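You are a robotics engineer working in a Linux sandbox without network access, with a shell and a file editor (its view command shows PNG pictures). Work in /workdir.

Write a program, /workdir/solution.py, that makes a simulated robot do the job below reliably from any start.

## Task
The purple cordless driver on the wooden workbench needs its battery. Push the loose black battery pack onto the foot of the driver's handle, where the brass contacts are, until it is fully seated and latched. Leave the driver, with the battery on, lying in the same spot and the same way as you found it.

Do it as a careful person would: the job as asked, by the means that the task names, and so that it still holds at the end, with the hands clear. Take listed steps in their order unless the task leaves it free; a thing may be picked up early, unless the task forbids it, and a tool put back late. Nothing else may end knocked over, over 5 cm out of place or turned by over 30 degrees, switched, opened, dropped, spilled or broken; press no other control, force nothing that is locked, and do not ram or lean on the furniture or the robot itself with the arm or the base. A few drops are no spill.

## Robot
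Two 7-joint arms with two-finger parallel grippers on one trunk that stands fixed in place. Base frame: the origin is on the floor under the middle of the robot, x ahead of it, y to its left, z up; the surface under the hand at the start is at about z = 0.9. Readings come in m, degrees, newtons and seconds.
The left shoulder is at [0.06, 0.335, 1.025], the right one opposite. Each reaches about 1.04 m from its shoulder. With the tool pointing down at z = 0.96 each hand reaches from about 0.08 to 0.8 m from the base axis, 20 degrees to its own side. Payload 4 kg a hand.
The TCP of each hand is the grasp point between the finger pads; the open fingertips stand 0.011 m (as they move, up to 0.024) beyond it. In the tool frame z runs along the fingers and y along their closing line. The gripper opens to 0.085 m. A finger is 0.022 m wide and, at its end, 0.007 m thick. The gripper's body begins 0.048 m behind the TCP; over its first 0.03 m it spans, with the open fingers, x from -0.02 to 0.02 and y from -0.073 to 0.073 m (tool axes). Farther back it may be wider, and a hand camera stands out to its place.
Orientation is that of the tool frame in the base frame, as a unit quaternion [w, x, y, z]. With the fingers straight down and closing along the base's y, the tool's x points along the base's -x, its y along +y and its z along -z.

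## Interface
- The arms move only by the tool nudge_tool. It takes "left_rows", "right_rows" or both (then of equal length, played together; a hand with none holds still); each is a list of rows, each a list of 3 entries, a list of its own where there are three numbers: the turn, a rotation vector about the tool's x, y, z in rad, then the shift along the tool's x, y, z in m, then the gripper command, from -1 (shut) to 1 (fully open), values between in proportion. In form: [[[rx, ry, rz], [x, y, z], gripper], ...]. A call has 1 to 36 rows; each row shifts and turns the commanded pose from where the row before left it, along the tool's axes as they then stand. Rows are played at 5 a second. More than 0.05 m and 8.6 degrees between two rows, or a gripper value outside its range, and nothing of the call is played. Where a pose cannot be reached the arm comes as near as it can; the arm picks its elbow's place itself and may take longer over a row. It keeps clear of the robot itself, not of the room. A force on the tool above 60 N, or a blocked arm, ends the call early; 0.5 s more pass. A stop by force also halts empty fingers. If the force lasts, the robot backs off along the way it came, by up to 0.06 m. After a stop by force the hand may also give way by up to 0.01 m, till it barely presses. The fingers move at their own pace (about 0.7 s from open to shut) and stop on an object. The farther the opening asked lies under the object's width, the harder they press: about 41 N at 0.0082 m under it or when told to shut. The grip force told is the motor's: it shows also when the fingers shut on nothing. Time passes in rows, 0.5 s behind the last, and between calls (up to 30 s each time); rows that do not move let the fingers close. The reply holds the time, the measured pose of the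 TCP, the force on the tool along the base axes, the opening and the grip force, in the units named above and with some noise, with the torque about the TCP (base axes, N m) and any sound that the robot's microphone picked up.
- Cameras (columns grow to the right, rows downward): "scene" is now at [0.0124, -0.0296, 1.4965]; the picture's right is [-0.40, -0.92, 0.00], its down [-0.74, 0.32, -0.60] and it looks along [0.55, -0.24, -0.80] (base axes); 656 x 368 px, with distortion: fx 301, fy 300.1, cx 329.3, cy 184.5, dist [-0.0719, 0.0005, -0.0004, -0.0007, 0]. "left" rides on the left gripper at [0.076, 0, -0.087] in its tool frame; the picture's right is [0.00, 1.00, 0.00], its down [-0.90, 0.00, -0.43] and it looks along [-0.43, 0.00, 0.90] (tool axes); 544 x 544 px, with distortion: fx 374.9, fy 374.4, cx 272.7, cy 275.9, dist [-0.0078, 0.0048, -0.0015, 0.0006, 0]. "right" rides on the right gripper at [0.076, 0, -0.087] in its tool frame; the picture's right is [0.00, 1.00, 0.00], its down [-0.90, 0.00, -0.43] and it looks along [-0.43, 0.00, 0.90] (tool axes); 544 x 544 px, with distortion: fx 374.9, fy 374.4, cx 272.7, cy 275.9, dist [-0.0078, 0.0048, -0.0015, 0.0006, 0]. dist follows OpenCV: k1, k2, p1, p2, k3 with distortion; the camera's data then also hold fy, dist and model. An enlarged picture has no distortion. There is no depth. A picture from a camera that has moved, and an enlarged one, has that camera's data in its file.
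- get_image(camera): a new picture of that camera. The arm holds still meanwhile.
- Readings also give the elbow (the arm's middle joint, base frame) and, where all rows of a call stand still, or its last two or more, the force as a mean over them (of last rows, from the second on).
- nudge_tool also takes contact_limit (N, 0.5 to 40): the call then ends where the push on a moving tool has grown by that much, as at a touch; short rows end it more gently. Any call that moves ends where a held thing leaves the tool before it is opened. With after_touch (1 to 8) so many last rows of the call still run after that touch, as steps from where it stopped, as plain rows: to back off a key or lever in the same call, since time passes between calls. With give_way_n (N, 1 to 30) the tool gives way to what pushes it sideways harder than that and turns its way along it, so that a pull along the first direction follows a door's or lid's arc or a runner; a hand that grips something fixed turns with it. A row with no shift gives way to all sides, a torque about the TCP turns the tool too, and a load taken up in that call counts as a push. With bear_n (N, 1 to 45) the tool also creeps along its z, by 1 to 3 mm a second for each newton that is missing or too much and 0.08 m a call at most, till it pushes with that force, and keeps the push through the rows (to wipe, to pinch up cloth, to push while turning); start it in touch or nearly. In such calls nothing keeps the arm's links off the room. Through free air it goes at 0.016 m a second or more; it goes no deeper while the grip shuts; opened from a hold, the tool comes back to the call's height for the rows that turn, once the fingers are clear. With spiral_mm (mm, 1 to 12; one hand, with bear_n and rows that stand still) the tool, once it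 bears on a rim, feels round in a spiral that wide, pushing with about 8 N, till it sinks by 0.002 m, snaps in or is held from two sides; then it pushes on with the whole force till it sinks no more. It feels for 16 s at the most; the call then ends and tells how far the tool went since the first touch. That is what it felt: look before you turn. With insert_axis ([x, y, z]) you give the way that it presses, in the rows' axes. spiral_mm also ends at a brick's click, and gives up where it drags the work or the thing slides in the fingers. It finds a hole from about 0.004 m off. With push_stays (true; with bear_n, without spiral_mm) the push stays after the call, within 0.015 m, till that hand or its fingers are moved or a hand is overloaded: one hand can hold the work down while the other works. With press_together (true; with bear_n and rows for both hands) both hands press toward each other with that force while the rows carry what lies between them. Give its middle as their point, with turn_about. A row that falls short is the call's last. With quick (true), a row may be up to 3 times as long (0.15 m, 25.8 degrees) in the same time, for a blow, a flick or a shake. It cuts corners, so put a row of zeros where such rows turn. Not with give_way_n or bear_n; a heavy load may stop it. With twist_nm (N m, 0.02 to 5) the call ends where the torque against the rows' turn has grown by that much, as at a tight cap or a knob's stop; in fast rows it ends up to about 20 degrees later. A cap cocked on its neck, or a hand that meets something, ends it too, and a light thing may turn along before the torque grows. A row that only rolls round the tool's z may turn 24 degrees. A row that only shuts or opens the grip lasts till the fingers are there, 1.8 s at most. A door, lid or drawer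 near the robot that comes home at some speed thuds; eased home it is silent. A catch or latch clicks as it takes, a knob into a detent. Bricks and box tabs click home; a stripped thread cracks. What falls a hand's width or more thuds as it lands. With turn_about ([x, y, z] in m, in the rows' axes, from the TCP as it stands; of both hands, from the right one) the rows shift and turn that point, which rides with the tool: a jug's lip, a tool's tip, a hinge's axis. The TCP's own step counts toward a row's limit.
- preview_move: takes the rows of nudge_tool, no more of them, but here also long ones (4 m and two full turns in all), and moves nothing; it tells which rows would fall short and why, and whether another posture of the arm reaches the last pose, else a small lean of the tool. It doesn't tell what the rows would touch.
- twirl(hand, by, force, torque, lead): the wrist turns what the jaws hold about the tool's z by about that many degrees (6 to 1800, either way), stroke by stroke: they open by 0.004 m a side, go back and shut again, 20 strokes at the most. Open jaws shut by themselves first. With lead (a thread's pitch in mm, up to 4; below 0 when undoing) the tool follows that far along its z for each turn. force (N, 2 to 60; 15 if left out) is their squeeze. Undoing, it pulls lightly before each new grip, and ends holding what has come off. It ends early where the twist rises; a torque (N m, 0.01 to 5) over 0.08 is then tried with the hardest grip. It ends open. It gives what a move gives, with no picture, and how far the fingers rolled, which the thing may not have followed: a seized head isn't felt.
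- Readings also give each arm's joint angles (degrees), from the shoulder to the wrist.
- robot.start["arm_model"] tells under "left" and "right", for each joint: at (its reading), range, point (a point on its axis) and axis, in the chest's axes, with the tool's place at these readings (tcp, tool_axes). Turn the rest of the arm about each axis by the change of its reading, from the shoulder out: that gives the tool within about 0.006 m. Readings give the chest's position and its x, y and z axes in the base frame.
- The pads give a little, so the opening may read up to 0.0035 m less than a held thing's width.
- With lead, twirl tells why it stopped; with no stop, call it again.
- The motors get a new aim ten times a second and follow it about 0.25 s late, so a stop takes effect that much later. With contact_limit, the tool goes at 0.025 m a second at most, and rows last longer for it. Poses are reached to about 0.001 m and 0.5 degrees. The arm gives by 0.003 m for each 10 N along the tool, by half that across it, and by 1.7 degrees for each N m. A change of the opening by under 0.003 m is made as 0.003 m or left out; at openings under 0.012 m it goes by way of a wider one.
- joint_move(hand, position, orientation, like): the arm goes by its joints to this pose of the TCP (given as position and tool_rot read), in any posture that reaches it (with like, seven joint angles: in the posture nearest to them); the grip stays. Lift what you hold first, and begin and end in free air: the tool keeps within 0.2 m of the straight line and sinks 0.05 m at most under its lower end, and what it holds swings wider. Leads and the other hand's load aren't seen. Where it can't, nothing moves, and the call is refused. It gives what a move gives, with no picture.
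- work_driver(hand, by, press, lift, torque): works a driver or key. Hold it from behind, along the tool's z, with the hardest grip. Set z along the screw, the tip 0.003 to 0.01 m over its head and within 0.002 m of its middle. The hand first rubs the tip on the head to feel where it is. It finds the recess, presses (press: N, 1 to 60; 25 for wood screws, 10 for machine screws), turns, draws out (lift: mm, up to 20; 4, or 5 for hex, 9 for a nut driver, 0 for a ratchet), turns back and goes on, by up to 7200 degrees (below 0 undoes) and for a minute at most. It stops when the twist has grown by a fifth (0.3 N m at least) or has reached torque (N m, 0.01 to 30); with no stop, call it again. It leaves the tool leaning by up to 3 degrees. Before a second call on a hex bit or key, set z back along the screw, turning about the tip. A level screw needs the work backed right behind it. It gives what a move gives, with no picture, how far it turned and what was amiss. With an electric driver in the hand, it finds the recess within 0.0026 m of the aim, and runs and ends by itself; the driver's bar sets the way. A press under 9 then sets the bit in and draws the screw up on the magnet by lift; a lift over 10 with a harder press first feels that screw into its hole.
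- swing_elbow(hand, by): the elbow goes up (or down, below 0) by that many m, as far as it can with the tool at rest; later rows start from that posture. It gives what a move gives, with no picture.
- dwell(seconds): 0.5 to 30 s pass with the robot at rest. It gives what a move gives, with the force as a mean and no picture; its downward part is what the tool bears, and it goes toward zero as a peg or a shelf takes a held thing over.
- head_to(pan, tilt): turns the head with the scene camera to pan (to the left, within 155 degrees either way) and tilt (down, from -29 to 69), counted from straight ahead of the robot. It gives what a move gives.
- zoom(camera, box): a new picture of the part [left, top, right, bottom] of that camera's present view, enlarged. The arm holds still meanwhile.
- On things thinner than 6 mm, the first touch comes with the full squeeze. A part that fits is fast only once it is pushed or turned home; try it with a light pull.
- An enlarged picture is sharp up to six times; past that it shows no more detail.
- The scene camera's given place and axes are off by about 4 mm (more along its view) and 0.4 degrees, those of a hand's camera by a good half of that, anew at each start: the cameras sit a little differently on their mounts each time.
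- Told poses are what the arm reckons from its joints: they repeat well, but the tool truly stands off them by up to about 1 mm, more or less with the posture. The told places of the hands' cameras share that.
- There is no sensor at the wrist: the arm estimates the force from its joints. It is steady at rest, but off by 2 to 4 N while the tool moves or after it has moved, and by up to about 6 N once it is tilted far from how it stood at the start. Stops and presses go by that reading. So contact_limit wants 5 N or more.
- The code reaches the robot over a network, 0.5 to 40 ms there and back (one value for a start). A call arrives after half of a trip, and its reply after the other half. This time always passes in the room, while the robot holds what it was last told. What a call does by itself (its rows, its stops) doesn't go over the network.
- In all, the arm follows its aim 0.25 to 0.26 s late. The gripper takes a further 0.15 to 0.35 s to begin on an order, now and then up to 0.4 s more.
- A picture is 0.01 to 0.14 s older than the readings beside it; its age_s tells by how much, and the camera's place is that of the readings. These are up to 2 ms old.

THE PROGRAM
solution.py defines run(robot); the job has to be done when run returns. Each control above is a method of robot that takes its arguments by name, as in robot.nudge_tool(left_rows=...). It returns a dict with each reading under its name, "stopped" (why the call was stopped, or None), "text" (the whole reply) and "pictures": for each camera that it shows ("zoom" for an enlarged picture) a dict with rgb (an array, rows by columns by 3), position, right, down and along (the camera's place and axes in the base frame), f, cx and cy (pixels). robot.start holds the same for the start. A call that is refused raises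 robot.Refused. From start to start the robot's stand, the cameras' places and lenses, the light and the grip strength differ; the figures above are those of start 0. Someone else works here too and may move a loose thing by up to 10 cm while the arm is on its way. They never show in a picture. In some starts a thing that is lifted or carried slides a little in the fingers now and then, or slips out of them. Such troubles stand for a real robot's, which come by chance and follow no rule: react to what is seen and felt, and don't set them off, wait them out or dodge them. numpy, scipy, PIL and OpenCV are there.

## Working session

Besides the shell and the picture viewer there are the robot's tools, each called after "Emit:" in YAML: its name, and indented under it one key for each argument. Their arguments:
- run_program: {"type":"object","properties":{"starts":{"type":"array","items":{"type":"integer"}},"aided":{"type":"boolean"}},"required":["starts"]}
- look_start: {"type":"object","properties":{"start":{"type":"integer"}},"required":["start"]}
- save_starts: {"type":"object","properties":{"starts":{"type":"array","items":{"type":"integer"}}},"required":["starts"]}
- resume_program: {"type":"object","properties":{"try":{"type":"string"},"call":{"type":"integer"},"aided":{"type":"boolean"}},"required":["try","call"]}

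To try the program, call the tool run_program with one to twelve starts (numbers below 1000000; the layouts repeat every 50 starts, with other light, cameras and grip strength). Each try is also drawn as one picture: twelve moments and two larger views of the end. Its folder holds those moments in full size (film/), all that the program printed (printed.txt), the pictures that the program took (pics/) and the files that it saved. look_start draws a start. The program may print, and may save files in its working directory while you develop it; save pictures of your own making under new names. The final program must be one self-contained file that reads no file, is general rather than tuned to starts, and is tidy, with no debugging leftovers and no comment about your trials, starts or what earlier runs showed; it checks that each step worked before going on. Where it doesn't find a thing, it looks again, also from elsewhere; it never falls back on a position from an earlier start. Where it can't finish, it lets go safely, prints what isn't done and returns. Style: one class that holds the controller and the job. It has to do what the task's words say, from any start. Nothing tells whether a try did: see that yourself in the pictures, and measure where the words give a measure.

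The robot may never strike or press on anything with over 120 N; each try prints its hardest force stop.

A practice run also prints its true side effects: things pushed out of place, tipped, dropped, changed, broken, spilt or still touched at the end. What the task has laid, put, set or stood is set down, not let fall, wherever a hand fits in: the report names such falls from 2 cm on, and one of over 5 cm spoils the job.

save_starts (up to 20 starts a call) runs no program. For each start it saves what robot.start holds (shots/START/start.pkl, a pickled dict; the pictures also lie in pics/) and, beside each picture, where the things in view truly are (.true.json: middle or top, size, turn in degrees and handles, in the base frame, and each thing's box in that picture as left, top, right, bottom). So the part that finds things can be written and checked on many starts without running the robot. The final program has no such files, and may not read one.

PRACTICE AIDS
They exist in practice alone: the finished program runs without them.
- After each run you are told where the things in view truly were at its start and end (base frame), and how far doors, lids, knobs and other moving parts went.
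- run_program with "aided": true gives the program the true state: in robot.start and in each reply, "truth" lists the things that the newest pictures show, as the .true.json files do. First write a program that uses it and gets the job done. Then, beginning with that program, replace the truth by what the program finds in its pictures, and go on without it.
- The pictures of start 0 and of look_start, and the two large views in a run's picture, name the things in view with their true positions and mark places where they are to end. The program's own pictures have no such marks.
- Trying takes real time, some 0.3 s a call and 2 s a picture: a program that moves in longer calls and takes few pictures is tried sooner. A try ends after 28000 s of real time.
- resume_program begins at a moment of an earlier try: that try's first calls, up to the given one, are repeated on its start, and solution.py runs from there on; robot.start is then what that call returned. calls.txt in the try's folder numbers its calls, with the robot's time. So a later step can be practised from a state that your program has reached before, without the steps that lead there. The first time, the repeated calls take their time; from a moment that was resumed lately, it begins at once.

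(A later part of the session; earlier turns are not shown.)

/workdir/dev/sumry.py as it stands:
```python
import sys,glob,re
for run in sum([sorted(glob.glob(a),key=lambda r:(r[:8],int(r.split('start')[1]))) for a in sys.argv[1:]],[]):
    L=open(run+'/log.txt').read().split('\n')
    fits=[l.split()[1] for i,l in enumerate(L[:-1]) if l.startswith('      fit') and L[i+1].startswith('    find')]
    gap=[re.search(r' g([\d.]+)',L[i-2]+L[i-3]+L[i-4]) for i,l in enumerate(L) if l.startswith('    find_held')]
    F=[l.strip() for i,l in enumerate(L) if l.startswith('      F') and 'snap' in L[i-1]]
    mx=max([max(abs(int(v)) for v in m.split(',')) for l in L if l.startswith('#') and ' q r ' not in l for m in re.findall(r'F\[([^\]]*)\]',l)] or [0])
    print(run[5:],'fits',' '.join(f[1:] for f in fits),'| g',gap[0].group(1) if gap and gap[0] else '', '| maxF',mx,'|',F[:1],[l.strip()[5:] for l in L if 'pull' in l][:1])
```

Emit:
run_program:
  starts: [100,151,202,253,304,355,406,457,508,559,610,661]

```text
start 100: the program ran to its end; ended at 105 s after 78 calls; force stops 0; side effects: none; picture: runs/030_start100/film.png
truly, at the start (base frame, m): cordless driver middle [0.592, -0.08, 0.928], turned -135.0 degrees; weathered deck board middle [0.339, -0.368, 0.911], turned -137.0 degrees; paint brush middle [0.46, -0.403, 0.908], turned 49.0 degrees; driver trigger middle [0.626, -0.059, 0.928], slid to -0.0 (shut 0.0, open 0.007); direction switch middle [0.701, -0.107, 0.934], turned to 0.0 degrees (shut 0.0, open 56.0); heat gun middle [0.771, -0.415, 0.935], turned 35.0 degrees
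truly, at the end (base frame, m): cordless driver middle [0.594, -0.08, 0.929], turned -135.0 degrees; battery pack middle [0.56, 0.038, 0.931], turned 45.0 degrees; driver trigger middle [0.627, -0.059, 0.929], slid to -0.0 (shut 0.0, open 0.007); direction switch middle [0.702, -0.107, 0.933], turned to 0.1 degrees (shut 0.0, open 56.0); paint brush middle [0.46, -0.403, 0.908], turned 49.0 degrees; heat gun switch middle [0.724, -0.387, 0.981], turned to -0.0 degrees (shut 0.0, open 56.0); heat gun middle [0.771, -0.415, 0.935], turned 35.0 degrees; weathered deck board middle [0.339, -0.368, 0.911], turned -137.0 degrees; scaled hose barb middle [0.884, -0.007, 0.922], turned 45.0 degrees; heat gun cord middle [0.842, -0.326, 0.91]; ultrasonic bath power button middle [0.917, -0.174, 0.926], slid to -0.0 (shut 0.0, open 0.002); scaled return nozzle middle [0.955, 0.063, 0.914], turned 45.0 degrees; word dial middle [0.562, -0.64, 0.995], turned to 0.0 degrees (shut 0.0, open 140.0); ultrasonic bath timer knob middle [0.956, -0.127, 0.932], turned to 0.0 degrees (shut 0.0, open 270.0); tag printer middle [0.521, -0.635, 0.948], turned -135.0 degrees
truly, parts that move: driver trigger slides from 0 (shut) to 7 (open) mm: -0 at the start, -0 to -0 on the way, -0 at the end; direction switch turns from 0 (shut) to 56 (open) degrees: 0 at the start, 0 to 0.1 on the way, 0.1 at the end; print key slides from 0 (shut) to 4 (open) mm: -0 at the start, -0 to -0 on the way, -0 at the end; word dial turns from 0 (shut) to 140 (open) degrees: 0 at the start, 0 to 0 on the way, 0 at the end; heat gun switch turns from 0 (shut) to 56 (open) degrees: -0 at the start, -0 to -0 on the way, -0 at the end; ultrasonic bath timer knob turns from 0 (shut) to 270 (open) degrees: 0 at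 the start, 0 to 0 on the way, 0 at the end; ultrasonic bath power button slides from 0 (shut) to 2 (open) mm: -0 at the start, -0 to -0 on the way, -0 at the end; returns drawer slides from 0 (shut) to 115 (open) mm: 0 at the start, 0 to 0 on the way, 0 at the end
SLID [ 0.  -0.6 -4.8] [-0.2  2.  -0. ]
PRESS snap [25.8, 24.8]
Done: the pack is latched and the driver lies as it was found.

start 151: the program ran to its end; ended at 104 s after 74 calls; force stops 0; side effects: none; picture: runs/030_start151/film.png
truly, at the start (base frame, m): cordless driver middle [0.663, -0.08, 0.928], turned -135.0 degrees; weathered deck board middle [0.41, -0.368, 0.911], turned -137.0 degrees; paint brush middle [0.53, -0.403, 0.908], turned 49.0 degrees; driver trigger middle [0.697, -0.059, 0.928], slid to -0.0 (shut 0.0, open 0.007); direction switch middle [0.771, -0.107, 0.934], turned to 0.0 degrees (shut 0.0, open 56.0)
truly, at the end (base frame, m): cordless driver middle [0.662, -0.081, 0.929], turned -135.0 degrees; battery pack middle [0.629, 0.037, 0.931], turned 45.0 degrees; driver trigger middle [0.696, -0.061, 0.929], slid to -0.0 (shut 0.0, open 0.007); direction switch middle [0.77, -0.109, 0.933], turned to 0.1 degrees (shut 0.0, open 56.0); paint brush middle [0.53, -0.403, 0.908], turned 49.0 degrees; heat gun middle [0.842, -0.415, 0.935], turned 35.0 degrees; weathered deck board middle [0.41, -0.368, 0.911], turned -137.0 degrees; heat gun cord middle [0.913, -0.326, 0.91]; scaled hose barb middle [0.955, -0.007, 0.922], turned 45.0 degrees; ultrasonic bath power button middle [0.988, -0.174, 0.926], slid to -0.0 (shut 0.0, open 0.002); scaled return nozzle middle [1.025, 0.063, 0.914], turned 45.0 degrees; ultrasonic bath timer knob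 middle [1.027, -0.127, 0.932], turned to 0.0 degrees (shut 0.0, open 270.0); tag printer middle [0.592, -0.635, 0.948], turned -135.0 degrees
truly, parts that move: driver trigger slides from 0 (shut) to 7 (open) mm: -0 at the start, -0 to -0 on the way, -0 at the end; direction switch turns from 0 (shut) to 56 (open) degrees: 0 at the start, 0 to 0.1 on the way, 0.1 at the end; print key slides from 0 (shut) to 4 (open) mm: -0 at the start, -0 to -0 on the way, -0 at the end; word dial turns from 0 (shut) to 140 (open) degrees: 0 at the start, 0 to 0 on the way, 0 at the end; heat gun switch turns from 0 (shut) to 56 (open) degrees: -0 at the start, -0 to -0 on the way, -0 at the end; ultrasonic bath timer knob turns from 0 (shut) to 270 (open) degrees: 0 at the start, 0 to 0 on the way, 0 at the end; ultrasonic bath power button slides from 0 (shut) to 2 (open) mm: -0 at the start, -0 to -0 on the way, -0 at the end
PRESS snap [23.0, 25.7]
Done: the pack is latched and the driver lies as it was found.

start 202: the program ran to its end; ended at 103 s after 75 calls; force stops 0; side effects: none; picture: runs/030_start202/film.png
truly, at the start (base frame, m): cordless driver middle [0.663, -0.15, 0.928], turned -135.0 degrees; weathered deck board middle [0.41, -0.438, 0.911], turned -137.0 degrees; paint brush middle [0.53, -0.474, 0.908], turned 49.0 degrees; driver trigger middle [0.697, -0.13, 0.928], slid to -0.0 (shut 0.0, open 0.007)
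truly, at the end (base frame, m): cordless driver middle [0.66, -0.15, 0.929], turned -135.0 degrees; battery pack middle [0.625, -0.033, 0.93], turned 45.0 degrees; driver trigger middle [0.694, -0.129, 0.929], slid to -0.0 (shut 0.0, open 0.007); direction switch middle [0.769, -0.177, 0.933], turned to 0.1 degrees (shut 0.0, open 56.0); paint brush middle [0.53, -0.474, 0.908], turned 49.0 degrees; weathered deck board middle [0.41, -0.438, 0.911], turned -137.0 degrees; scaled hose barb middle [0.955, -0.078, 0.922], turned 45.0 degrees; heat gun middle [0.842, -0.485, 0.935], turned 35.0 degrees; heat gun cord middle [0.913, -0.397, 0.91]; scaled return nozzle middle [1.025, -0.007, 0.914], turned 45.0 degrees; ultrasonic bath power button middle [0.988, -0.245, 0.926], slid to -0.0 (shut 0.0, open 0.002); ultrasonic bath timer knob middle [1.027, -0.198, 0.932], turned to 0.0 degrees (shut 0.0, open 270.0)
truly, parts that move: driver trigger slides from 0 (shut) to 7 (open) mm: -0 at the start, -0 to -0 on the way, -0 at the end; print key slides from 0 (shut) to 4 (open) mm: -0 at the start, -0 to -0 on the way, -0 at the end; word dial turns from 0 (shut) to 140 (open) degrees: 0 at the start, 0 to 0 on the way, 0 at the end; heat gun switch turns from 0 (shut) to 56 (open) degrees: -0 at the start, -0 to -0 on the way, -0 at the end; direction switch turns from 0 (shut) to 56 (open) degrees: 0 at the start, 0 to 0.1 on the way, 0.1 at the end; ultrasonic bath timer knob turns from 0 (shut) to 270 (open) degrees: 0 at the start, 0 to 0 on the way, 0 at the end; ultrasonic bath power button slides from 0 (shut) to 2 (open) mm: -0 at the start, -0 to -0 on the way, -0 at the end
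PRESS snap [22.8, 26.1]
Done: the pack is latched and the driver lies as it was found.

start 253: the program ran to its end; ended at 103 s after 78 calls; force stops 0; side effects: none; picture: runs/030_start253/film.png
truly, at the start (base frame, m): cordless driver middle [0.592, -0.15, 0.928], turned -135.0 degrees; weathered deck board middle [0.339, -0.438, 0.911], turned -137.0 degrees; paint brush middle [0.46, -0.474, 0.908], turned 49.0 degrees; driver trigger middle [0.626, -0.13, 0.928], slid to -0.0 (shut 0.0, open 0.007); direction switch middle [0.701, -0.178, 0.934], turned to 0.0 degrees (shut 0.0, open 56.0); heat gun switch middle [0.724, -0.457, 0.981], turned to -0.0 degrees (shut 0.0, open 56.0)
truly, at the end (base frame, m): cordless driver middle [0.592, -0.151, 0.929], turned -135.0 degrees; battery pack middle [0.559, -0.033, 0.93], turned 45.0 degrees; driver trigger middle [0.626, -0.131, 0.929], slid to -0.0 (shut 0.0, open 0.007); direction switch middle [0.7, -0.179, 0.933], turned to 0.1 degrees (shut 0.0, open 56.0); paint brush middle [0.46, -0.474, 0.908], turned 49.0 degrees; weathered deck board middle [0.339, -0.438, 0.911], turned -137.0 degrees; heat gun middle [0.771, -0.485, 0.935], turned 35.0 degrees; scaled hose barb middle [0.884, -0.078, 0.922], turned 45.0 degrees; heat gun cord middle [0.842, -0.397, 0.91]; scaled return nozzle middle [0.955, -0.007, 0.914], turned 45.0 degrees; ultrasonic bath power button middle [0.917, -0.245, 0.926], slid to -0.0 (shut 0.0, open 0.002); ultrasonic bath timer knob middle [0.956, -0.198, 0.932], turned to 0.0 degrees (shut 0.0, open 270.0); word dial middle [0.562, -0.711, 0.995], turned to 0.0 degrees (shut 0.0, open 140.0)
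truly, parts that move: driver trigger slides from 0 (shut) to 7 (open) mm: -0 at the start, -0 to -0 on the way, -0 at the end; direction switch turns from 0 (shut) to 56 (open) degrees: 0 at the start, 0 to 0.1 on the way, 0.1 at the end; heat gun switch turns from 0 (shut) to 56 (open) degrees: -0 at the start, -0 to -0 on the way, -0 at the end; word dial turns from 0 (shut) to 140 (open) degrees: 0 at the start, 0 to 0 on the way, 0 at the end; print key slides from 0 (shut) to 4 (open) mm: -0 at the start, -0 to -0 on the way, -0 at the end; ultrasonic bath timer knob turns from 0 (shut) to 270 (open) degrees: 0 at the start, 0 to 0 on the way, 0 at the end; ultrasonic bath power button slides from 0 (shut) to 2 (open) mm: -0 at the start, -0 to -0 on the way, -0 at the end
PRESS snap [32.0, 35.5]
Done: the pack is latched and the driver lies as it was found.

start 304: the program ran to its end; ended at 105 s after 77 calls; force stops 0; side effects: none; picture: runs/030_start304/film.png
truly, at the start (base frame, m): cordless driver middle [0.627, -0.115, 0.928], turned -135.0 degrees; weathered deck board middle [0.375, -0.403, 0.911], turned -137.0 degrees; paint brush middle [0.495, -0.438, 0.908], turned 49.0 degrees; driver trigger middle [0.661, -0.094, 0.928], slid to -0.0 (shut 0.0, open 0.007); direction switch middle [0.736, -0.142, 0.934], turned to 0.0 degrees (shut 0.0, open 56.0)
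truly, at the end (base frame, m): cordless driver middle [0.627, -0.117, 0.929], turned -135.0 degrees; battery pack middle [0.593, 0.001, 0.931], turned 45.0 degrees; driver trigger middle [0.661, -0.096, 0.929], slid to -0.0 (shut 0.0, open 0.007); direction switch middle [0.736, -0.144, 0.933], turned to 0.1 degrees (shut 0.0, open 56.0); paint brush middle [0.495, -0.438, 0.908], turned 49.0 degrees; heat gun middle [0.807, -0.45, 0.935], turned 35.0 degrees; weathered deck board middle [0.375, -0.403, 0.911], turned -137.0 degrees; scaled hose barb middle [0.919, -0.042, 0.922], turned 45.0 degrees; heat gun cord middle [0.878, -0.361, 0.91]; ultrasonic bath power button middle [0.953, -0.209, 0.926], slid to -0.0 (shut 0.0, open 0.002); scaled return nozzle middle [0.99, 0.028, 0.914], turned 45.0 degrees; ultrasonic bath timer knob middle [0.991, -0.162, 0.932], turned to 0.0 degrees (shut 0.0, open 270.0)
truly, parts that move: driver trigger slides from 0 (shut) to 7 (open) mm: -0 at the start, -0 to -0 on the way, -0 at the end; direction switch turns from 0 (shut) to 56 (open) degrees: 0 at the start, 0 to 0.1 on the way, 0.1 at the end; print key slides from 0 (shut) to 4 (open) mm: -0 at the start, -0 to -0 on the way, -0 at the end; word dial turns from 0 (shut) to 140 (open) degrees: 0 at the start, 0 to 0 on the way, 0 at the end; heat gun switch turns from 0 (shut) to 56 (open) degrees: -0 at the start, -0 to -0 on the way, -0 at the end; ultrasonic bath timer knob turns from 0 (shut) to 270 (open) degrees: 0 at the start, 0 to 0 on the way, 0 at the end; ultrasonic bath power button slides from 0 (shut) to 2 (open) mm: -0 at the start, -0 to -0 on the way, -0 at the end
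PRESS snap [19.9, 20.6]
Done: the pack is latched and the driver lies as it was found.

start 355: the program ran to its end; ended at 104 s after 77 calls; force stops 0; side effects: none; picture: runs/030_start355/film.png
truly, at the start (base frame, m): cordless driver middle [0.592, -0.08, 0.928], turned -135.0 degrees; weathered deck board middle [0.339, -0.368, 0.911], turned -137.0 degrees; driver trigger middle [0.626, -0.059, 0.928], slid to -0.0 (shut 0.0, open 0.007); paint brush middle [0.46, -0.403, 0.908], turned 49.0 degrees; direction switch middle [0.701, -0.107, 0.934], turned to 0.0 degrees (shut 0.0, open 56.0); battery pack middle [0.813, 0.106, 0.921], turned 45.0 degrees
truly, at the end (base frame, m): cordless driver middle [0.592, -0.081, 0.929], turned -135.0 degrees; battery pack middle [0.559, 0.037, 0.931], turned 45.0 degrees; driver trigger middle [0.626, -0.06, 0.929], slid to -0.0 (shut 0.0, open 0.007); direction switch middle [0.701, -0.108, 0.933], turned to 0.1 degrees (shut 0.0, open 56.0); paint brush middle [0.46, -0.403, 0.908], turned 49.0 degrees; heat gun middle [0.771, -0.415, 0.935], turned 35.0 degrees; weathered deck board middle [0.339, -0.368, 0.911], turned -137.0 degrees; heat gun cord middle [0.842, -0.326, 0.91]; scaled hose barb middle [0.884, -0.007, 0.922], turned 45.0 degrees; ultrasonic bath power button middle [0.917, -0.174, 0.926], slid to -0.0 (shut 0.0, open 0.002); scaled return nozzle middle [0.955, 0.063, 0.914], turned 45.0 degrees; ultrasonic bath timer knob middle [0.956, -0.127, 0.932], turned to 0.0 degrees (shut 0.0, open 270.0)
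truly, parts that move: driver trigger slides from 0 (shut) to 7 (open) mm: -0 at the start, -0 to -0 on the way, -0 at the end; direction switch turns from 0 (shut) to 56 (open) degrees: 0 at the start, 0 to 0.1 on the way, 0.1 at the end; print key slides from 0 (shut) to 4 (open) mm: -0 at the start, -0 to -0 on the way, -0 at the end; word dial turns from 0 (shut) to 140 (open) degrees: 0 at the start, 0 to 0 on the way, 0 at the end; heat gun switch turns from 0 (shut) to 56 (open) degrees: -0 at the start, -0 to -0 on the way, -0 at the end; ultrasonic bath timer knob turns from 0 (shut) to 270 (open) degrees: 0 at the start, 0 to 0 on the way, 0 at the end; ultrasonic bath power button slides from 0 (shut) to 2 (open) mm: -0 at the start, -0 to -0 on the way, -0 at the end; returns drawer slides from 0 (shut) to 115 (open) mm: 0 at the start, 0 to 0 on the way, 0 at the end
PRESS snap [25.0, 30.7]
Done: the pack is latched and the driver lies as it was found.

start 406: the program ran to its end; ended at 103 s after 74 calls; force stops 0; side effects: none; picture: runs/030_start406/film.png
truly, at the start (base frame, m): cordless driver middle [0.663, -0.08, 0.928], turned -135.0 degrees; weathered deck board middle [0.41, -0.368, 0.911], turned -137.0 degrees; driver trigger middle [0.697, -0.059, 0.928], slid to -0.0 (shut 0.0, open 0.007); paint brush middle [0.53, -0.403, 0.908], turned 49.0 degrees; direction switch middle [0.771, -0.107, 0.934], turned to 0.0 degrees (shut 0.0, open 56.0)
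truly, at the end (base frame, m): cordless driver middle [0.664, -0.08, 0.929], turned -135.0 degrees; battery pack middle [0.629, 0.038, 0.93], turned 45.0 degrees; driver trigger middle [0.697, -0.059, 0.929], slid to -0.0 (shut 0.0, open 0.007); direction switch middle [0.772, -0.107, 0.933], turned to 0.1 degrees (shut 0.0, open 56.0); paint brush middle [0.53, -0.403, 0.908], turned 49.0 degrees; heat gun middle [0.842, -0.415, 0.935], turned 35.0 degrees; weathered deck board middle [0.41, -0.368, 0.911], turned -137.0 degrees; heat gun cord middle [0.913, -0.326, 0.91]; scaled hose barb middle [0.955, -0.007, 0.922], turned 45.0 degrees; ultrasonic bath power button middle [0.988, -0.174, 0.926], slid to -0.0 (shut 0.0, open 0.002); scaled return nozzle middle [1.025, 0.063, 0.914], turned 45.0 degrees; ultrasonic bath timer knob middle [1.027, -0.127, 0.932], turned to 0.0 degrees (shut 0.0, open 270.0); tag printer middle [0.592, -0.635, 0.948], turned -135.0 degrees
truly, parts that move: driver trigger slides from 0 (shut) to 7 (open) mm: -0 at the start, -0 to -0 on the way, -0 at the end; direction switch turns from 0 (shut) to 56 (open) degrees: 0 at the start, 0 to 0.1 on the way, 0.1 at the end; print key slides from 0 (shut) to 4 (open) mm: -0 at the start, -0 to -0 on the way, -0 at the end; word dial turns from 0 (shut) to 140 (open) degrees: 0 at the start, 0 to 0 on the way, 0 at the end; heat gun switch turns from 0 (shut) to 56 (open) degrees: -0 at the start, -0 to -0 on the way, -0 at the end; ultrasonic bath timer knob turns from 0 (shut) to 270 (open) degrees: 0 at the start, 0 to 0 on the way, 0 at the end; ultrasonic bath power button slides from 0 (shut) to 2 (open) mm: -0 at the start, -0 to -0 on the way, -0 at the end
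PRESS snap [17.1, 20.1]
Done: the pack is latched and the driver lies as it was found.

start 457: the program ran to its end; ended at 113 s after 76 calls; force stops 0; side effects: none; picture: runs/030_start457/film.png
truly, at the start (base frame, m): cordless driver middle [0.663, -0.15, 0.928], turned -135.0 degrees; tin of deck wax middle [0.375, -0.714, 0.925], turned -135.0 degrees; vice jaw middle [0.056, -0.622, 0.97], slid to -0.0 (shut 0.0, open 0.08); weathered deck board middle [0.41, -0.438, 0.911], turned -137.0 degrees; print key middle [0.556, -0.738, 0.989], slid to -0.0 (shut 0.0, open 0.004); paint brush middle [0.53, -0.474, 0.908], turned 49.0 degrees; word dial middle [0.633, -0.711, 0.995], turned to 0.0 degrees (shut 0.0, open 140.0); tag printer middle [0.592, -0.705, 0.948], turned -135.0 degrees
truly, at the end (base frame, m): cordless driver middle [0.661, -0.152, 0.929], turned -135.0 degrees; battery pack middle [0.627, -0.034, 0.93], turned 45.0 degrees; driver trigger middle [0.695, -0.132, 0.929], slid to -0.0 (shut 0.0, open 0.007); direction switch middle [0.769, -0.18, 0.933], turned to 0.1 degrees (shut 0.0, open 56.0); paint brush middle [0.53, -0.474, 0.908], turned 49.0 degrees; weathered deck board middle [0.41, -0.438, 0.911], turned -137.0 degrees; heat gun middle [0.842, -0.485, 0.935], turned 35.0 degrees; scaled hose barb middle [0.955, -0.078, 0.922], turned 45.0 degrees; heat gun cord middle [0.913, -0.397, 0.91]; scaled return nozzle middle [1.025, -0.007, 0.914], turned 45.0 degrees; ultrasonic bath power button middle [0.988, -0.245, 0.926], slid to -0.0 (shut 0.0, open 0.002); ultrasonic bath timer knob middle [1.027, -0.198, 0.932], turned to 0.0 degrees (shut 0.0, open 270.0)
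truly, parts that move: vice jaw slides from 0 (shut) to 80 (open) mm: -0 at the start, -0 to -0 on the way, -0 at the end; print key slides from 0 (shut) to 4 (open) mm: -0 at the start, -0 to -0 on the way, -0 at the end; word dial turns from 0 (shut) to 140 (open) degrees: 0 at the start, 0 to 0 on the way, 0 at the end; heat gun switch turns from 0 (shut) to 56 (open) degrees: -0 at the start, -0 to -0 on the way, -0 at the end; driver trigger slides from 0 (shut) to 7 (open) mm: -0 at the start, -0 to -0 on the way, -0 at the end; direction switch turns from 0 (shut) to 56 (open) degrees: 0 at the start, 0 to 0.1 on the way, 0.1 at the end; ultrasonic bath timer knob turns from 0 (shut) to 270 (open) degrees: 0 at the start, 0 to 0 on the way, 0 at the end; ultrasonic bath power button slides from 0 (shut) to 2 (open) mm: -0 at the start, -0 to -0 on the way, -0 at the end
SLID [-0.5  0.3 -9. ] [-0.3  4.2 -0.1]
PRESS snap [19.2, 21.0]
Done: the pack is latched and the driver lies as it was found.

start 508: the program ran to its end; ended at 101 s after 73 calls; force stops 0; side effects: none; picture: runs/030_start508/film.png
truly, at the start (base frame, m): cordless driver middle [0.592, -0.15, 0.928], turned -135.0 degrees; driver trigger middle [0.626, -0.13, 0.928], slid to -0.0 (shut 0.0, open 0.007); weathered deck board middle [0.339, -0.438, 0.911], turned -137.0 degrees; direction switch middle [0.701, -0.178, 0.934], turned to 0.0 degrees (shut 0.0, open 56.0); paint brush middle [0.46, -0.474, 0.908], turned 49.0 degrees
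truly, at the end (base frame, m): cordless driver middle [0.595, -0.147, 0.929], turned -135.0 degrees; battery pack middle [0.562, -0.029, 0.93], turned 45.0 degrees; driver trigger middle [0.629, -0.127, 0.929], slid to -0.0 (shut 0.0, open 0.007); direction switch middle [0.704, -0.175, 0.933], turned to 0.1 degrees (shut 0.0, open 56.0); paint brush middle [0.46, -0.474, 0.908], turned 49.0 degrees; weathered deck board middle [0.339, -0.438, 0.911], turned -137.0 degrees; heat gun middle [0.771, -0.485, 0.935], turned 35.0 degrees; scaled hose barb middle [0.884, -0.078, 0.922], turned 45.0 degrees; heat gun cord middle [0.842, -0.397, 0.91]; ultrasonic bath power button middle [0.917, -0.245, 0.926], slid to -0.0 (shut 0.0, open 0.002); scaled return nozzle middle [0.955, -0.007, 0.914], turned 45.0 degrees; ultrasonic bath timer knob middle [0.956, -0.198, 0.932], turned to 0.0 degrees (shut 0.0, open 270.0); word dial middle [0.562, -0.711, 0.995], turned to 0.0 degrees (shut 0.0, open 140.0)
truly, parts that move: driver trigger slides from 0 (shut) to 7 (open) mm: -0 at the start, -0 to -0 on the way, -0 at the end; direction switch turns from 0 (shut) to 56 (open) degrees: 0 at the start, 0 to 0.1 on the way, 0.1 at the end; word dial turns from 0 (shut) to 140 (open) degrees: 0 at the start, 0 to 0 on the way, 0 at the end; print key slides from 0 (shut) to 4 (open) mm: -0 at the start, -0 to -0 on the way, -0 at the end; heat gun switch turns from 0 (shut) to 56 (open) degrees: -0 at the start, -0 to -0 on the way, -0 at the end; ultrasonic bath timer knob turns from 0 (shut) to 270 (open) degrees: 0 at the start, 0 to 0 on the way, 0 at the end; ultrasonic bath power button slides from 0 (shut) to 2 (open) mm: -0 at the start, -0 to -0 on the way, -0 at the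 end
SLID [-1.1  0.  -5.5] [ 0.3  1.2 -0.4]
PRESS snap [18.1, 20.3]
Done: the pack is latched and the driver lies as it was found.

start 559: the program ran to its end; ended at 106 s after 75 calls; force stops 0; side effects: none; picture: runs/030_start559/film.png
truly, at the start (base frame, m): cordless driver middle [0.627, -0.115, 0.928], turned -135.0 degrees; weathered deck board middle [0.375, -0.403, 0.911], turned -137.0 degrees; driver trigger middle [0.661, -0.094, 0.928], slid to -0.0 (shut 0.0, open 0.007); paint brush middle [0.495, -0.439, 0.908], turned 49.0 degrees
truly, at the end (base frame, m): cordless driver middle [0.629, -0.116, 0.929], turned -135.0 degrees; battery pack middle [0.595, 0.002, 0.931], turned 45.0 degrees; driver trigger middle [0.663, -0.095, 0.929], slid to -0.0 (shut 0.0, open 0.007); direction switch middle [0.738, -0.143, 0.933], turned to 0.1 degrees (shut 0.0, open 56.0); paint brush middle [0.495, -0.439, 0.908], turned 49.0 degrees; heat gun middle [0.807, -0.45, 0.935], turned 35.0 degrees; weathered deck board middle [0.375, -0.403, 0.911], turned -137.0 degrees; scaled hose barb middle [0.919, -0.043, 0.922], turned 45.0 degrees; heat gun cord middle [0.877, -0.362, 0.91]; ultrasonic bath power button middle [0.953, -0.21, 0.926], slid to -0.0 (shut 0.0, open 0.002); scaled return nozzle middle [0.99, 0.028, 0.914], turned 45.0 degrees; word dial middle [0.597, -0.675, 0.995], turned to 0.0 degrees (shut 0.0, open 140.0); ultrasonic bath timer knob middle [0.991, -0.162, 0.932], turned to 0.0 degrees (shut 0.0, open 270.0)
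truly, parts that move: driver trigger slides from 0 (shut) to 7 (open) mm: -0 at the start, -0 to -0 on the way, -0 at the end; print key slides from 0 (shut) to 4 (open) mm: -0 at the start, -0 to -0 on the way, -0 at the end; word dial turns from 0 (shut) to 140 (open) degrees: 0 at the start, 0 to 0 on the way, 0 at the end; heat gun switch turns from 0 (shut) to 56 (open) degrees: -0 at the start, -0 to -0 on the way, -0 at the end; direction switch turns from 0 (shut) to 56 (open) degrees: 0 at the start, 0 to 0.1 on the way, 0.1 at the end; ultrasonic bath timer knob turns from 0 (shut) to 270 (open) degrees: 0 at the start, 0 to 0 on the way, 0 at the end; ultrasonic bath power button slides from 0 (shut) to 2 (open) mm: -0 at the start, -0 to -0 on the way, -0 at the end
PRESS snap [18.4, 19.6]
Done: the pack is latched and the driver lies as it was found.

start 610: the program ran to its end; ended at 104 s after 77 calls; force stops 0; side effects: none; picture: runs/030_start610/film.png
truly, at the start (base frame, m): cordless driver middle [0.592, -0.08, 0.928], turned -135.0 degrees; weathered deck board middle [0.339, -0.368, 0.911], turned -137.0 degrees; driver trigger middle [0.626, -0.059, 0.928], slid to -0.0 (shut 0.0, open 0.007); paint brush middle [0.46, -0.403, 0.908], turned 49.0 degrees; direction switch middle [0.701, -0.107, 0.934], turned to 0.0 degrees (shut 0.0, open 56.0)
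truly, at the end (base frame, m): cordless driver middle [0.597, -0.076, 0.929], turned -135.0 degrees; battery pack middle [0.563, 0.041, 0.931], turned 45.0 degrees; driver trigger middle [0.631, -0.056, 0.929], slid to -0.0 (shut 0.0, open 0.007); direction switch middle [0.705, -0.103, 0.933], turned to 0.1 degrees (shut 0.0, open 56.0); paint brush middle [0.46, -0.403, 0.908], turned 49.0 degrees; weathered deck board middle [0.339, -0.368, 0.911], turned -137.0 degrees; heat gun middle [0.771, -0.415, 0.935], turned 35.0 degrees; scaled hose barb middle [0.884, -0.007, 0.922], turned 45.0 degrees; heat gun cord middle [0.842, -0.326, 0.91]; ultrasonic bath power button middle [0.917, -0.174, 0.926], slid to -0.0 (shut 0.0, open 0.002); scaled return nozzle middle [0.955, 0.063, 0.914], turned 45.0 degrees; word dial middle [0.562, -0.64, 0.995], turned to 0.0 degrees (shut 0.0, open 140.0); ultrasonic bath timer knob middle [0.956, -0.127, 0.932], turned to 0.0 degrees (shut 0.0, open 270.0)
truly, parts that move: driver trigger slides from 0 (shut) to 7 (open) mm: -0 at the start, -0 to -0 on the way, -0 at the end; direction switch turns from 0 (shut) to 56 (open) degrees: 0 at the start, 0 to 0.1 on the way, 0.1 at the end; print key slides from 0 (shut) to 4 (open) mm: -0 at the start, -0 to -0 on the way, -0 at the end; word dial turns from 0 (shut) to 140 (open) degrees: 0 at the start, 0 to 0 on the way, 0 at the end; heat gun switch turns from 0 (shut) to 56 (open) degrees: -0 at the start, -0 to -0 on the way, -0 at the end; ultrasonic bath timer knob turns from 0 (shut) to 270 (open) degrees: 0 at the start, 0 to 0 on the way, 0 at the end; ultrasonic bath power button slides from 0 (shut) to 2 (open) mm: -0 at the start, -0 to -0 on the way, -0 at the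 end; odd bits drawer slides from 0 (shut) to 115 (open) mm: 0 at the start, 0 to 0 on the way, 0 at the end
PRESS snap [26.8, 27.2]
Done: the pack is latched and the driver lies as it was found.

start 661: the program ran to its end; ended at 106 s after 78 calls; force stops 0; side effects: none; picture: runs/030_start661/film.png
truly, at the start (base frame, m): cordless driver middle [0.663, -0.08, 0.928], turned -135.0 degrees; weathered deck board middle [0.41, -0.368, 0.911], turned -137.0 degrees; paint brush middle [0.53, -0.403, 0.908], turned 49.0 degrees; driver trigger middle [0.697, -0.059, 0.928], slid to -0.0 (shut 0.0, open 0.007); direction switch middle [0.771, -0.107, 0.934], turned to 0.0 degrees (shut 0.0, open 56.0)
truly, at the end (base frame, m): cordless driver middle [0.664, -0.079, 0.929], turned -135.0 degrees; battery pack middle [0.631, 0.039, 0.931], turned 45.0 degrees; driver trigger middle [0.698, -0.058, 0.929], slid to -0.0 (shut 0.0, open 0.007); direction switch middle [0.773, -0.106, 0.933], turned to 0.1 degrees (shut 0.0, open 56.0); paint brush middle [0.53, -0.403, 0.908], turned 49.0 degrees; heat gun middle [0.842, -0.415, 0.935], turned 35.0 degrees; weathered deck board middle [0.41, -0.368, 0.911], turned -137.0 degrees; scaled hose barb middle [0.955, -0.007, 0.922], turned 45.0 degrees; heat gun cord middle [0.913, -0.326, 0.91]; ultrasonic bath power button middle [0.988, -0.174, 0.926], slid to -0.0 (shut 0.0, open 0.002); scaled return nozzle middle [1.025, 0.063, 0.914], turned 45.0 degrees; ultrasonic bath timer knob middle [1.027, -0.127, 0.932], turned to 0.0 degrees (shut 0.0, open 270.0)
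truly, parts that move: driver trigger slides from 0 (shut) to 7 (open) mm: -0 at the start, -0 to -0 on the way, -0 at the end; direction switch turns from 0 (shut) to 56 (open) degrees: 0 at the start, 0 to 0.1 on the way, 0.1 at the end; word dial turns from 0 (shut) to 140 (open) degrees: 0 at the start, 0 to 0 on the way, 0 at the end; vice jaw slides from 0 (shut) to 80 (open) mm: -0 at the start, -0 to -0 on the way, -0 at the end; print key slides from 0 (shut) to 4 (open) mm: -0 at the start, -0 to -0 on the way, -0 at the end; heat gun switch turns from 0 (shut) to 56 (open) degrees: -0 at the start, -0 to -0 on the way, -0 at the end; ultrasonic bath timer knob turns from 0 (shut) to 270 (open) degrees: 0 at the start, 0 to 0 on the way, 0 at the end; ultrasonic bath power button slides from 0 (shut) to 2 (open) mm: -0 at the start, -0 to -0 on the way, -0 at the end
PRESS snap [31.2, 33.8]
Done: the pack is latched and the driver lies as it was found.
```

View /workdir/runs/030_start457/film.png

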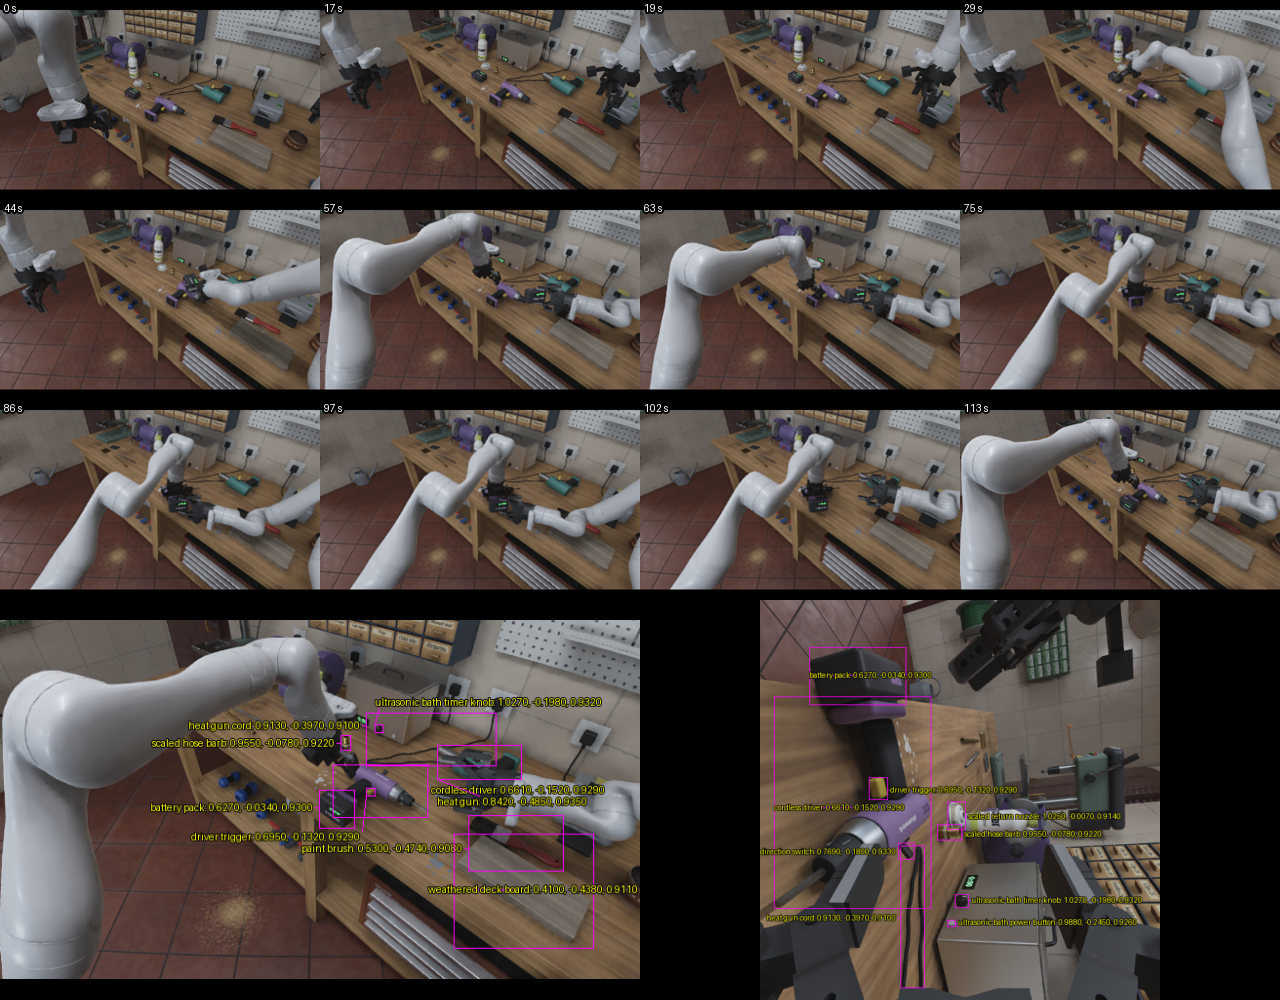

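```bash
cd /workdir && python dev/sumry.py 'runs/030*'; head -12 runs/030_start457/log.txt | cut -c1-180
```

```text
030_start100 fits .68 .91 .95 .95 .90 .82 .78 .70 .88 .79 .77 .78 | g 59.9 | maxF 8 | ['F [ 1.  4. 25.] rel [-1.3 -1.9 -4.9] [ 0.2 -0.3 -0.1]'] ['7.1 N, 0.2 mm']
030_start151 fits .71 .93 .93 .87 .77 .75 .77 .70 .83 .74 .69 .75 | g 61.2 | maxF 12 | ['F [ 0.  3. 26.] rel [-0.8 -0.   0. ] [ 0.1  0.5 -0. ]'] ['6.6 N, 0.5 mm']
030_start202 fits .70 .93 .95 .89 .79 .72 .79 .69 .88 .72 .71 .70 | g 61.9 | maxF 11 | ['F [-3.  6. 26.] rel [-1.1 -1.  -1.6] [-0.1  0.9  0.4]'] ['8.8 N, 0.3 mm']
030_start253 fits .74 .93 .93 .85 .88 .74 .83 .72 .83 .78 .76 .81 | g 60.0 | maxF 13 | ['F [-1.  7. 36.] rel [0.1 0.7 1. ] [-0.3  0.4 -0.3]'] ['8.0 N, 0.1 mm']
030_start304 fits .68 .92 .95 .90 .80 .83 .81 .70 .88 .78 .74 .79 | g 59.9 | maxF 8 | ['F [ 1.  1. 21.] rel [-0.7 -0.2 -0.6] [ 0.2 -0.4  0.1]'] ['6.3 N, 0.3 mm']
030_start355 fits .72 .93 .94 .89 .80 .76 .75 .68 .86 .72 .72 .79 | g 60.8 | maxF 12 | ['F [-0.  6. 31.] rel [-0.7 -0.2 -0.7] [-0.3  0.8  0.3]'] ['6.8 N, 0.0 mm']
030_start406 fits .70 .89 .95 .93 .79 .75 .82 .69 .88 .75 .74 .82 | g 62.4 | maxF 10 | ['F [-0.  2. 20.] rel [-0.4 -1.9 -1.1] [ 0.4  0.1 -0.1]'] ['6.7 N, 0.4 mm']
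030_start457 fits .69 .94 .95 .86 .84 .73 .71 .70 .86 .75 .76 .82 | g 60.0 | maxF 10 | ['F [-1.  4. 21.] rel [-0.5 -0.8 -0.1] [ 0.3 -0.4 -0.2]'] ['7.4 N, 0.0 mm']
030_start508 fits .70 .91 .94 .84 .79 .79 .74 .68 .91 .75 .77 .81 | g 60.1 | maxF 9 | ['F [ 1.  4. 20.] rel [-0.2 -0.7  0.2] [ 0.5 -0.1 -0.5]'] ['7.3 N, 0.5 mm']
030_start559 fits .71 .94 .94 .92 .87 .83 .72 .70 .90 .76 .75 .79 | g 60.0 | maxF 10 | ['F [ 1.  4. 20.] rel [-0.7 -1.7  0.3] [ 0.2  0.7 -0.1]'] ['6.3 N, 0.3 mm']
030_start610 fits .68 .93 .92 .85 .81 .74 .80 .69 .90 .71 .73 .79 | g 60.5 | maxF 9 | ['F [ 0.  7. 27.] rel [-1.4 -1.   0.5] [ 0.4  0.4 -0. ]'] ['8.0 N, -0.0 mm']
030_start661 fits .69 .91 .93 .95 .83 .79 .72 .70 .87 .80 .76 .82 | g 60.0 | maxF 9 | ['F [-1.  2. 34.] rel [-1.2 -0.5  0.3] [-0.2  0.2 -0.1]'] ['6.7 N, 0.2 mm']
#1 3.1 l [0.4203, 0.3805, 1.1499] g85.2 F[4, -1, 0] q[-6, 7, 3, 80, 0, 93, 98]  
#2 14.5 r [0.4197, -0.4004, 1.1504] g85.2 F[1, -1, 0] q[-17, 7, -7, 80, 1, 93, 84]  
  #6 zoom scene []
      fit 0.69 [-0.3 -4.4 -2.7] [-0.  3. -0.]
    find_driver (array([ 0.6545, -0.0514,  0.928 ]), -135.0)
  #10 zoom scene []
      fit 0.94 [-0.6  0.6  2.3] [ 0. -0. -7.]
    find_pack (array([0.8983, 0.0307, 0.921 ]), 45.0)
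#11 19.5 r [0.4197, -0.4004, 1.1504] g85.2 F[1, -1, 0] q[-17, 7, -7, 80, 1, 93, 84]  
#12 23.8 r [0.8191, -0.0483, 1.0368] g85.2 F[-2, -1, -2] q[7, 47, -10, 55, -26, 40, 48]  
  #14 zoom right []
      fit 0.95 [ 2.7  0.5 -6.8] [-0.  -0.   0.6]
```

Emit:
save_starts:
  starts: [457,700,701,702,703,704,705,706,707,708,709,710,711,712,713,714,715,716,717,718]

```text
shots/457: start.pkl, pics/000_scene.true.json, pics/000_right.true.json, pics/000_left.true.json
shots/700: start.pkl, pics/000_scene.true.json, pics/000_right.true.json, pics/000_left.true.json
shots/701: start.pkl, pics/000_scene.true.json, pics/000_right.true.json, pics/000_left.true.json
shots/702: start.pkl, pics/000_scene.true.json, pics/000_right.true.json, pics/000_left.true.json
shots/703: start.pkl, pics/000_scene.true.json, pics/000_right.true.json, pics/000_left.true.json
shots/704: start.pkl, pics/000_scene.true.json, pics/000_right.true.json, pics/000_left.true.json
shots/705: start.pkl, pics/000_scene.true.json, pics/000_right.true.json, pics/000_left.true.json
shots/706: start.pkl, pics/000_scene.true.json, pics/000_right.true.json, pics/000_left.true.json
shots/707: start.pkl, pics/000_scene.true.json, pics/000_right.true.json, pics/000_left.true.json
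shots/708: start.pkl, pics/000_scene.true.json, pics/000_right.true.json, pics/000_left.true.json
shots/709: start.pkl, pics/000_scene.true.json, pics/000_right.true.json, pics/000_left.true.json
shots/710: start.pkl, pics/000_scene.true.json, pics/000_right.true.json, pics/000_left.true.json
shots/711: start.pkl, pics/000_scene.true.json, pics/000_right.true.json, pics/000_left.true.json
shots/712: start.pkl, pics/000_scene.true.json, pics/000_right.true.json, pics/000_left.true.json
shots/713: start.pkl, pics/000_scene.true.json, pics/000_right.true.json, pics/000_left.true.json
shots/714: start.pkl, pics/000_scene.true.json, pics/000_right.true.json, pics/000_left.true.json
shots/715: start.pkl, pics/000_scene.true.json, pics/000_right.true.json, pics/000_left.true.json
shots/716: start.pkl, pics/000_scene.true.json, pics/000_right.true.json, pics/000_left.true.json
shots/717: start.pkl, pics/000_scene.true.json, pics/000_right.true.json, pics/000_left.true.json
shots/718: start.pkl, pics/000_scene.true.json, pics/000_right.true.json, pics/000_left.true.json
```

Emit:
save_starts:
  starts: [720,721,722,723,724,725,726,727,728,729,730,731,732,733,734,735,736,737,738,739]

```text
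shots/720: start.pkl, pics/000_scene.true.json, pics/000_right.true.json, pics/000_left.true.json
shots/721: start.pkl, pics/000_scene.true.json, pics/000_right.true.json, pics/000_left.true.json
shots/722: start.pkl, pics/000_scene.true.json, pics/000_right.true.json, pics/000_left.true.json
shots/723: start.pkl, pics/000_scene.true.json, pics/000_right.true.json, pics/000_left.true.json
shots/724: start.pkl, pics/000_scene.true.json, pics/000_right.true.json, pics/000_left.true.json
shots/725: start.pkl, pics/000_scene.true.json, pics/000_right.true.json, pics/000_left.true.json
shots/726: start.pkl, pics/000_scene.true.json, pics/000_right.true.json, pics/000_left.true.json
shots/727: start.pkl, pics/000_scene.true.json, pics/000_right.true.json, pics/000_left.true.json
shots/728: start.pkl, pics/000_scene.true.json, pics/000_right.true.json, pics/000_left.true.json
shots/729: start.pkl, pics/000_scene.true.json, pics/000_right.true.json, pics/000_left.true.json
shots/730: start.pkl, pics/000_scene.true.json, pics/000_right.true.json, pics/000_left.true.json
shots/731: start.pkl, pics/000_scene.true.json, pics/000_right.true.json, pics/000_left.true.json
shots/732: start.pkl, pics/000_scene.true.json, pics/000_right.true.json, pics/000_left.true.json
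shots/733: start.pkl, pics/000_scene.true.json, pics/000_right.true.json, pics/000_left.true.json
shots/734: start.pkl, pics/000_scene.true.json, pics/000_right.true.json, pics/000_left.true.json
shots/735: start.pkl, pics/000_scene.true.json, pics/000_right.true.json, pics/000_left.true.json
shots/736: start.pkl, pics/000_scene.true.json, pics/000_right.true.json, pics/000_left.true.json
shots/737: start.pkl, pics/000_scene.true.json, pics/000_right.true.json, pics/000_left.true.json
shots/738: start.pkl, pics/000_scene.true.json, pics/000_right.true.json, pics/000_left.true.json
shots/739: start.pkl, pics/000_scene.true.json, pics/000_right.true.json, pics/000_left.true.json
```

Emit:
save_starts:
  starts: [757,807,857,907,957,752,802,852,902,952,762,812,862,912,962,767,817,867,917,967]

```text
shots/757: start.pkl, pics/000_scene.true.json, pics/000_right.true.json, pics/000_left.true.json
shots/807: start.pkl, pics/000_scene.true.json, pics/000_right.true.json, pics/000_left.true.json
shots/857: start.pkl, pics/000_scene.true.json, pics/000_right.true.json, pics/000_left.true.json
shots/907: start.pkl, pics/000_scene.true.json, pics/000_right.true.json, pics/000_left.true.json
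shots/957: start.pkl, pics/000_scene.true.json, pics/000_right.true.json, pics/000_left.true.json
shots/752: start.pkl, pics/000_scene.true.json, pics/000_right.true.json, pics/000_left.true.json
shots/802: start.pkl, pics/000_scene.true.json, pics/000_right.true.json, pics/000_left.true.json
shots/852: start.pkl, pics/000_scene.true.json, pics/000_right.true.json, pics/000_left.true.json
shots/902: start.pkl, pics/000_scene.true.json, pics/000_right.true.json, pics/000_left.true.json
shots/952: start.pkl, pics/000_scene.true.json, pics/000_right.true.json, pics/000_left.true.json
shots/762: start.pkl, pics/000_scene.true.json, pics/000_right.true.json, pics/000_left.true.json
shots/812: start.pkl, pics/000_scene.true.json, pics/000_right.true.json, pics/000_left.true.json
shots/862: start.pkl, pics/000_scene.true.json, pics/000_right.true.json, pics/000_left.true.json
shots/912: start.pkl, pics/000_scene.true.json, pics/000_right.true.json, pics/000_left.true.json
shots/962: start.pkl, pics/000_scene.true.json, pics/000_right.true.json, pics/000_left.true.json
shots/767: start.pkl, pics/000_scene.true.json, pics/000_right.true.json, pics/000_left.true.json
shots/817: start.pkl, pics/000_scene.true.json, pics/000_right.true.json, pics/000_left.true.json
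shots/867: start.pkl, pics/000_scene.true.json, pics/000_right.true.json, pics/000_left.true.json
shots/917: start.pkl, pics/000_scene.true.json, pics/000_right.true.json, pics/000_left.true.json
shots/967: start.pkl, pics/000_scene.true.json, pics/000_right.true.json, pics/000_left.true.json
```

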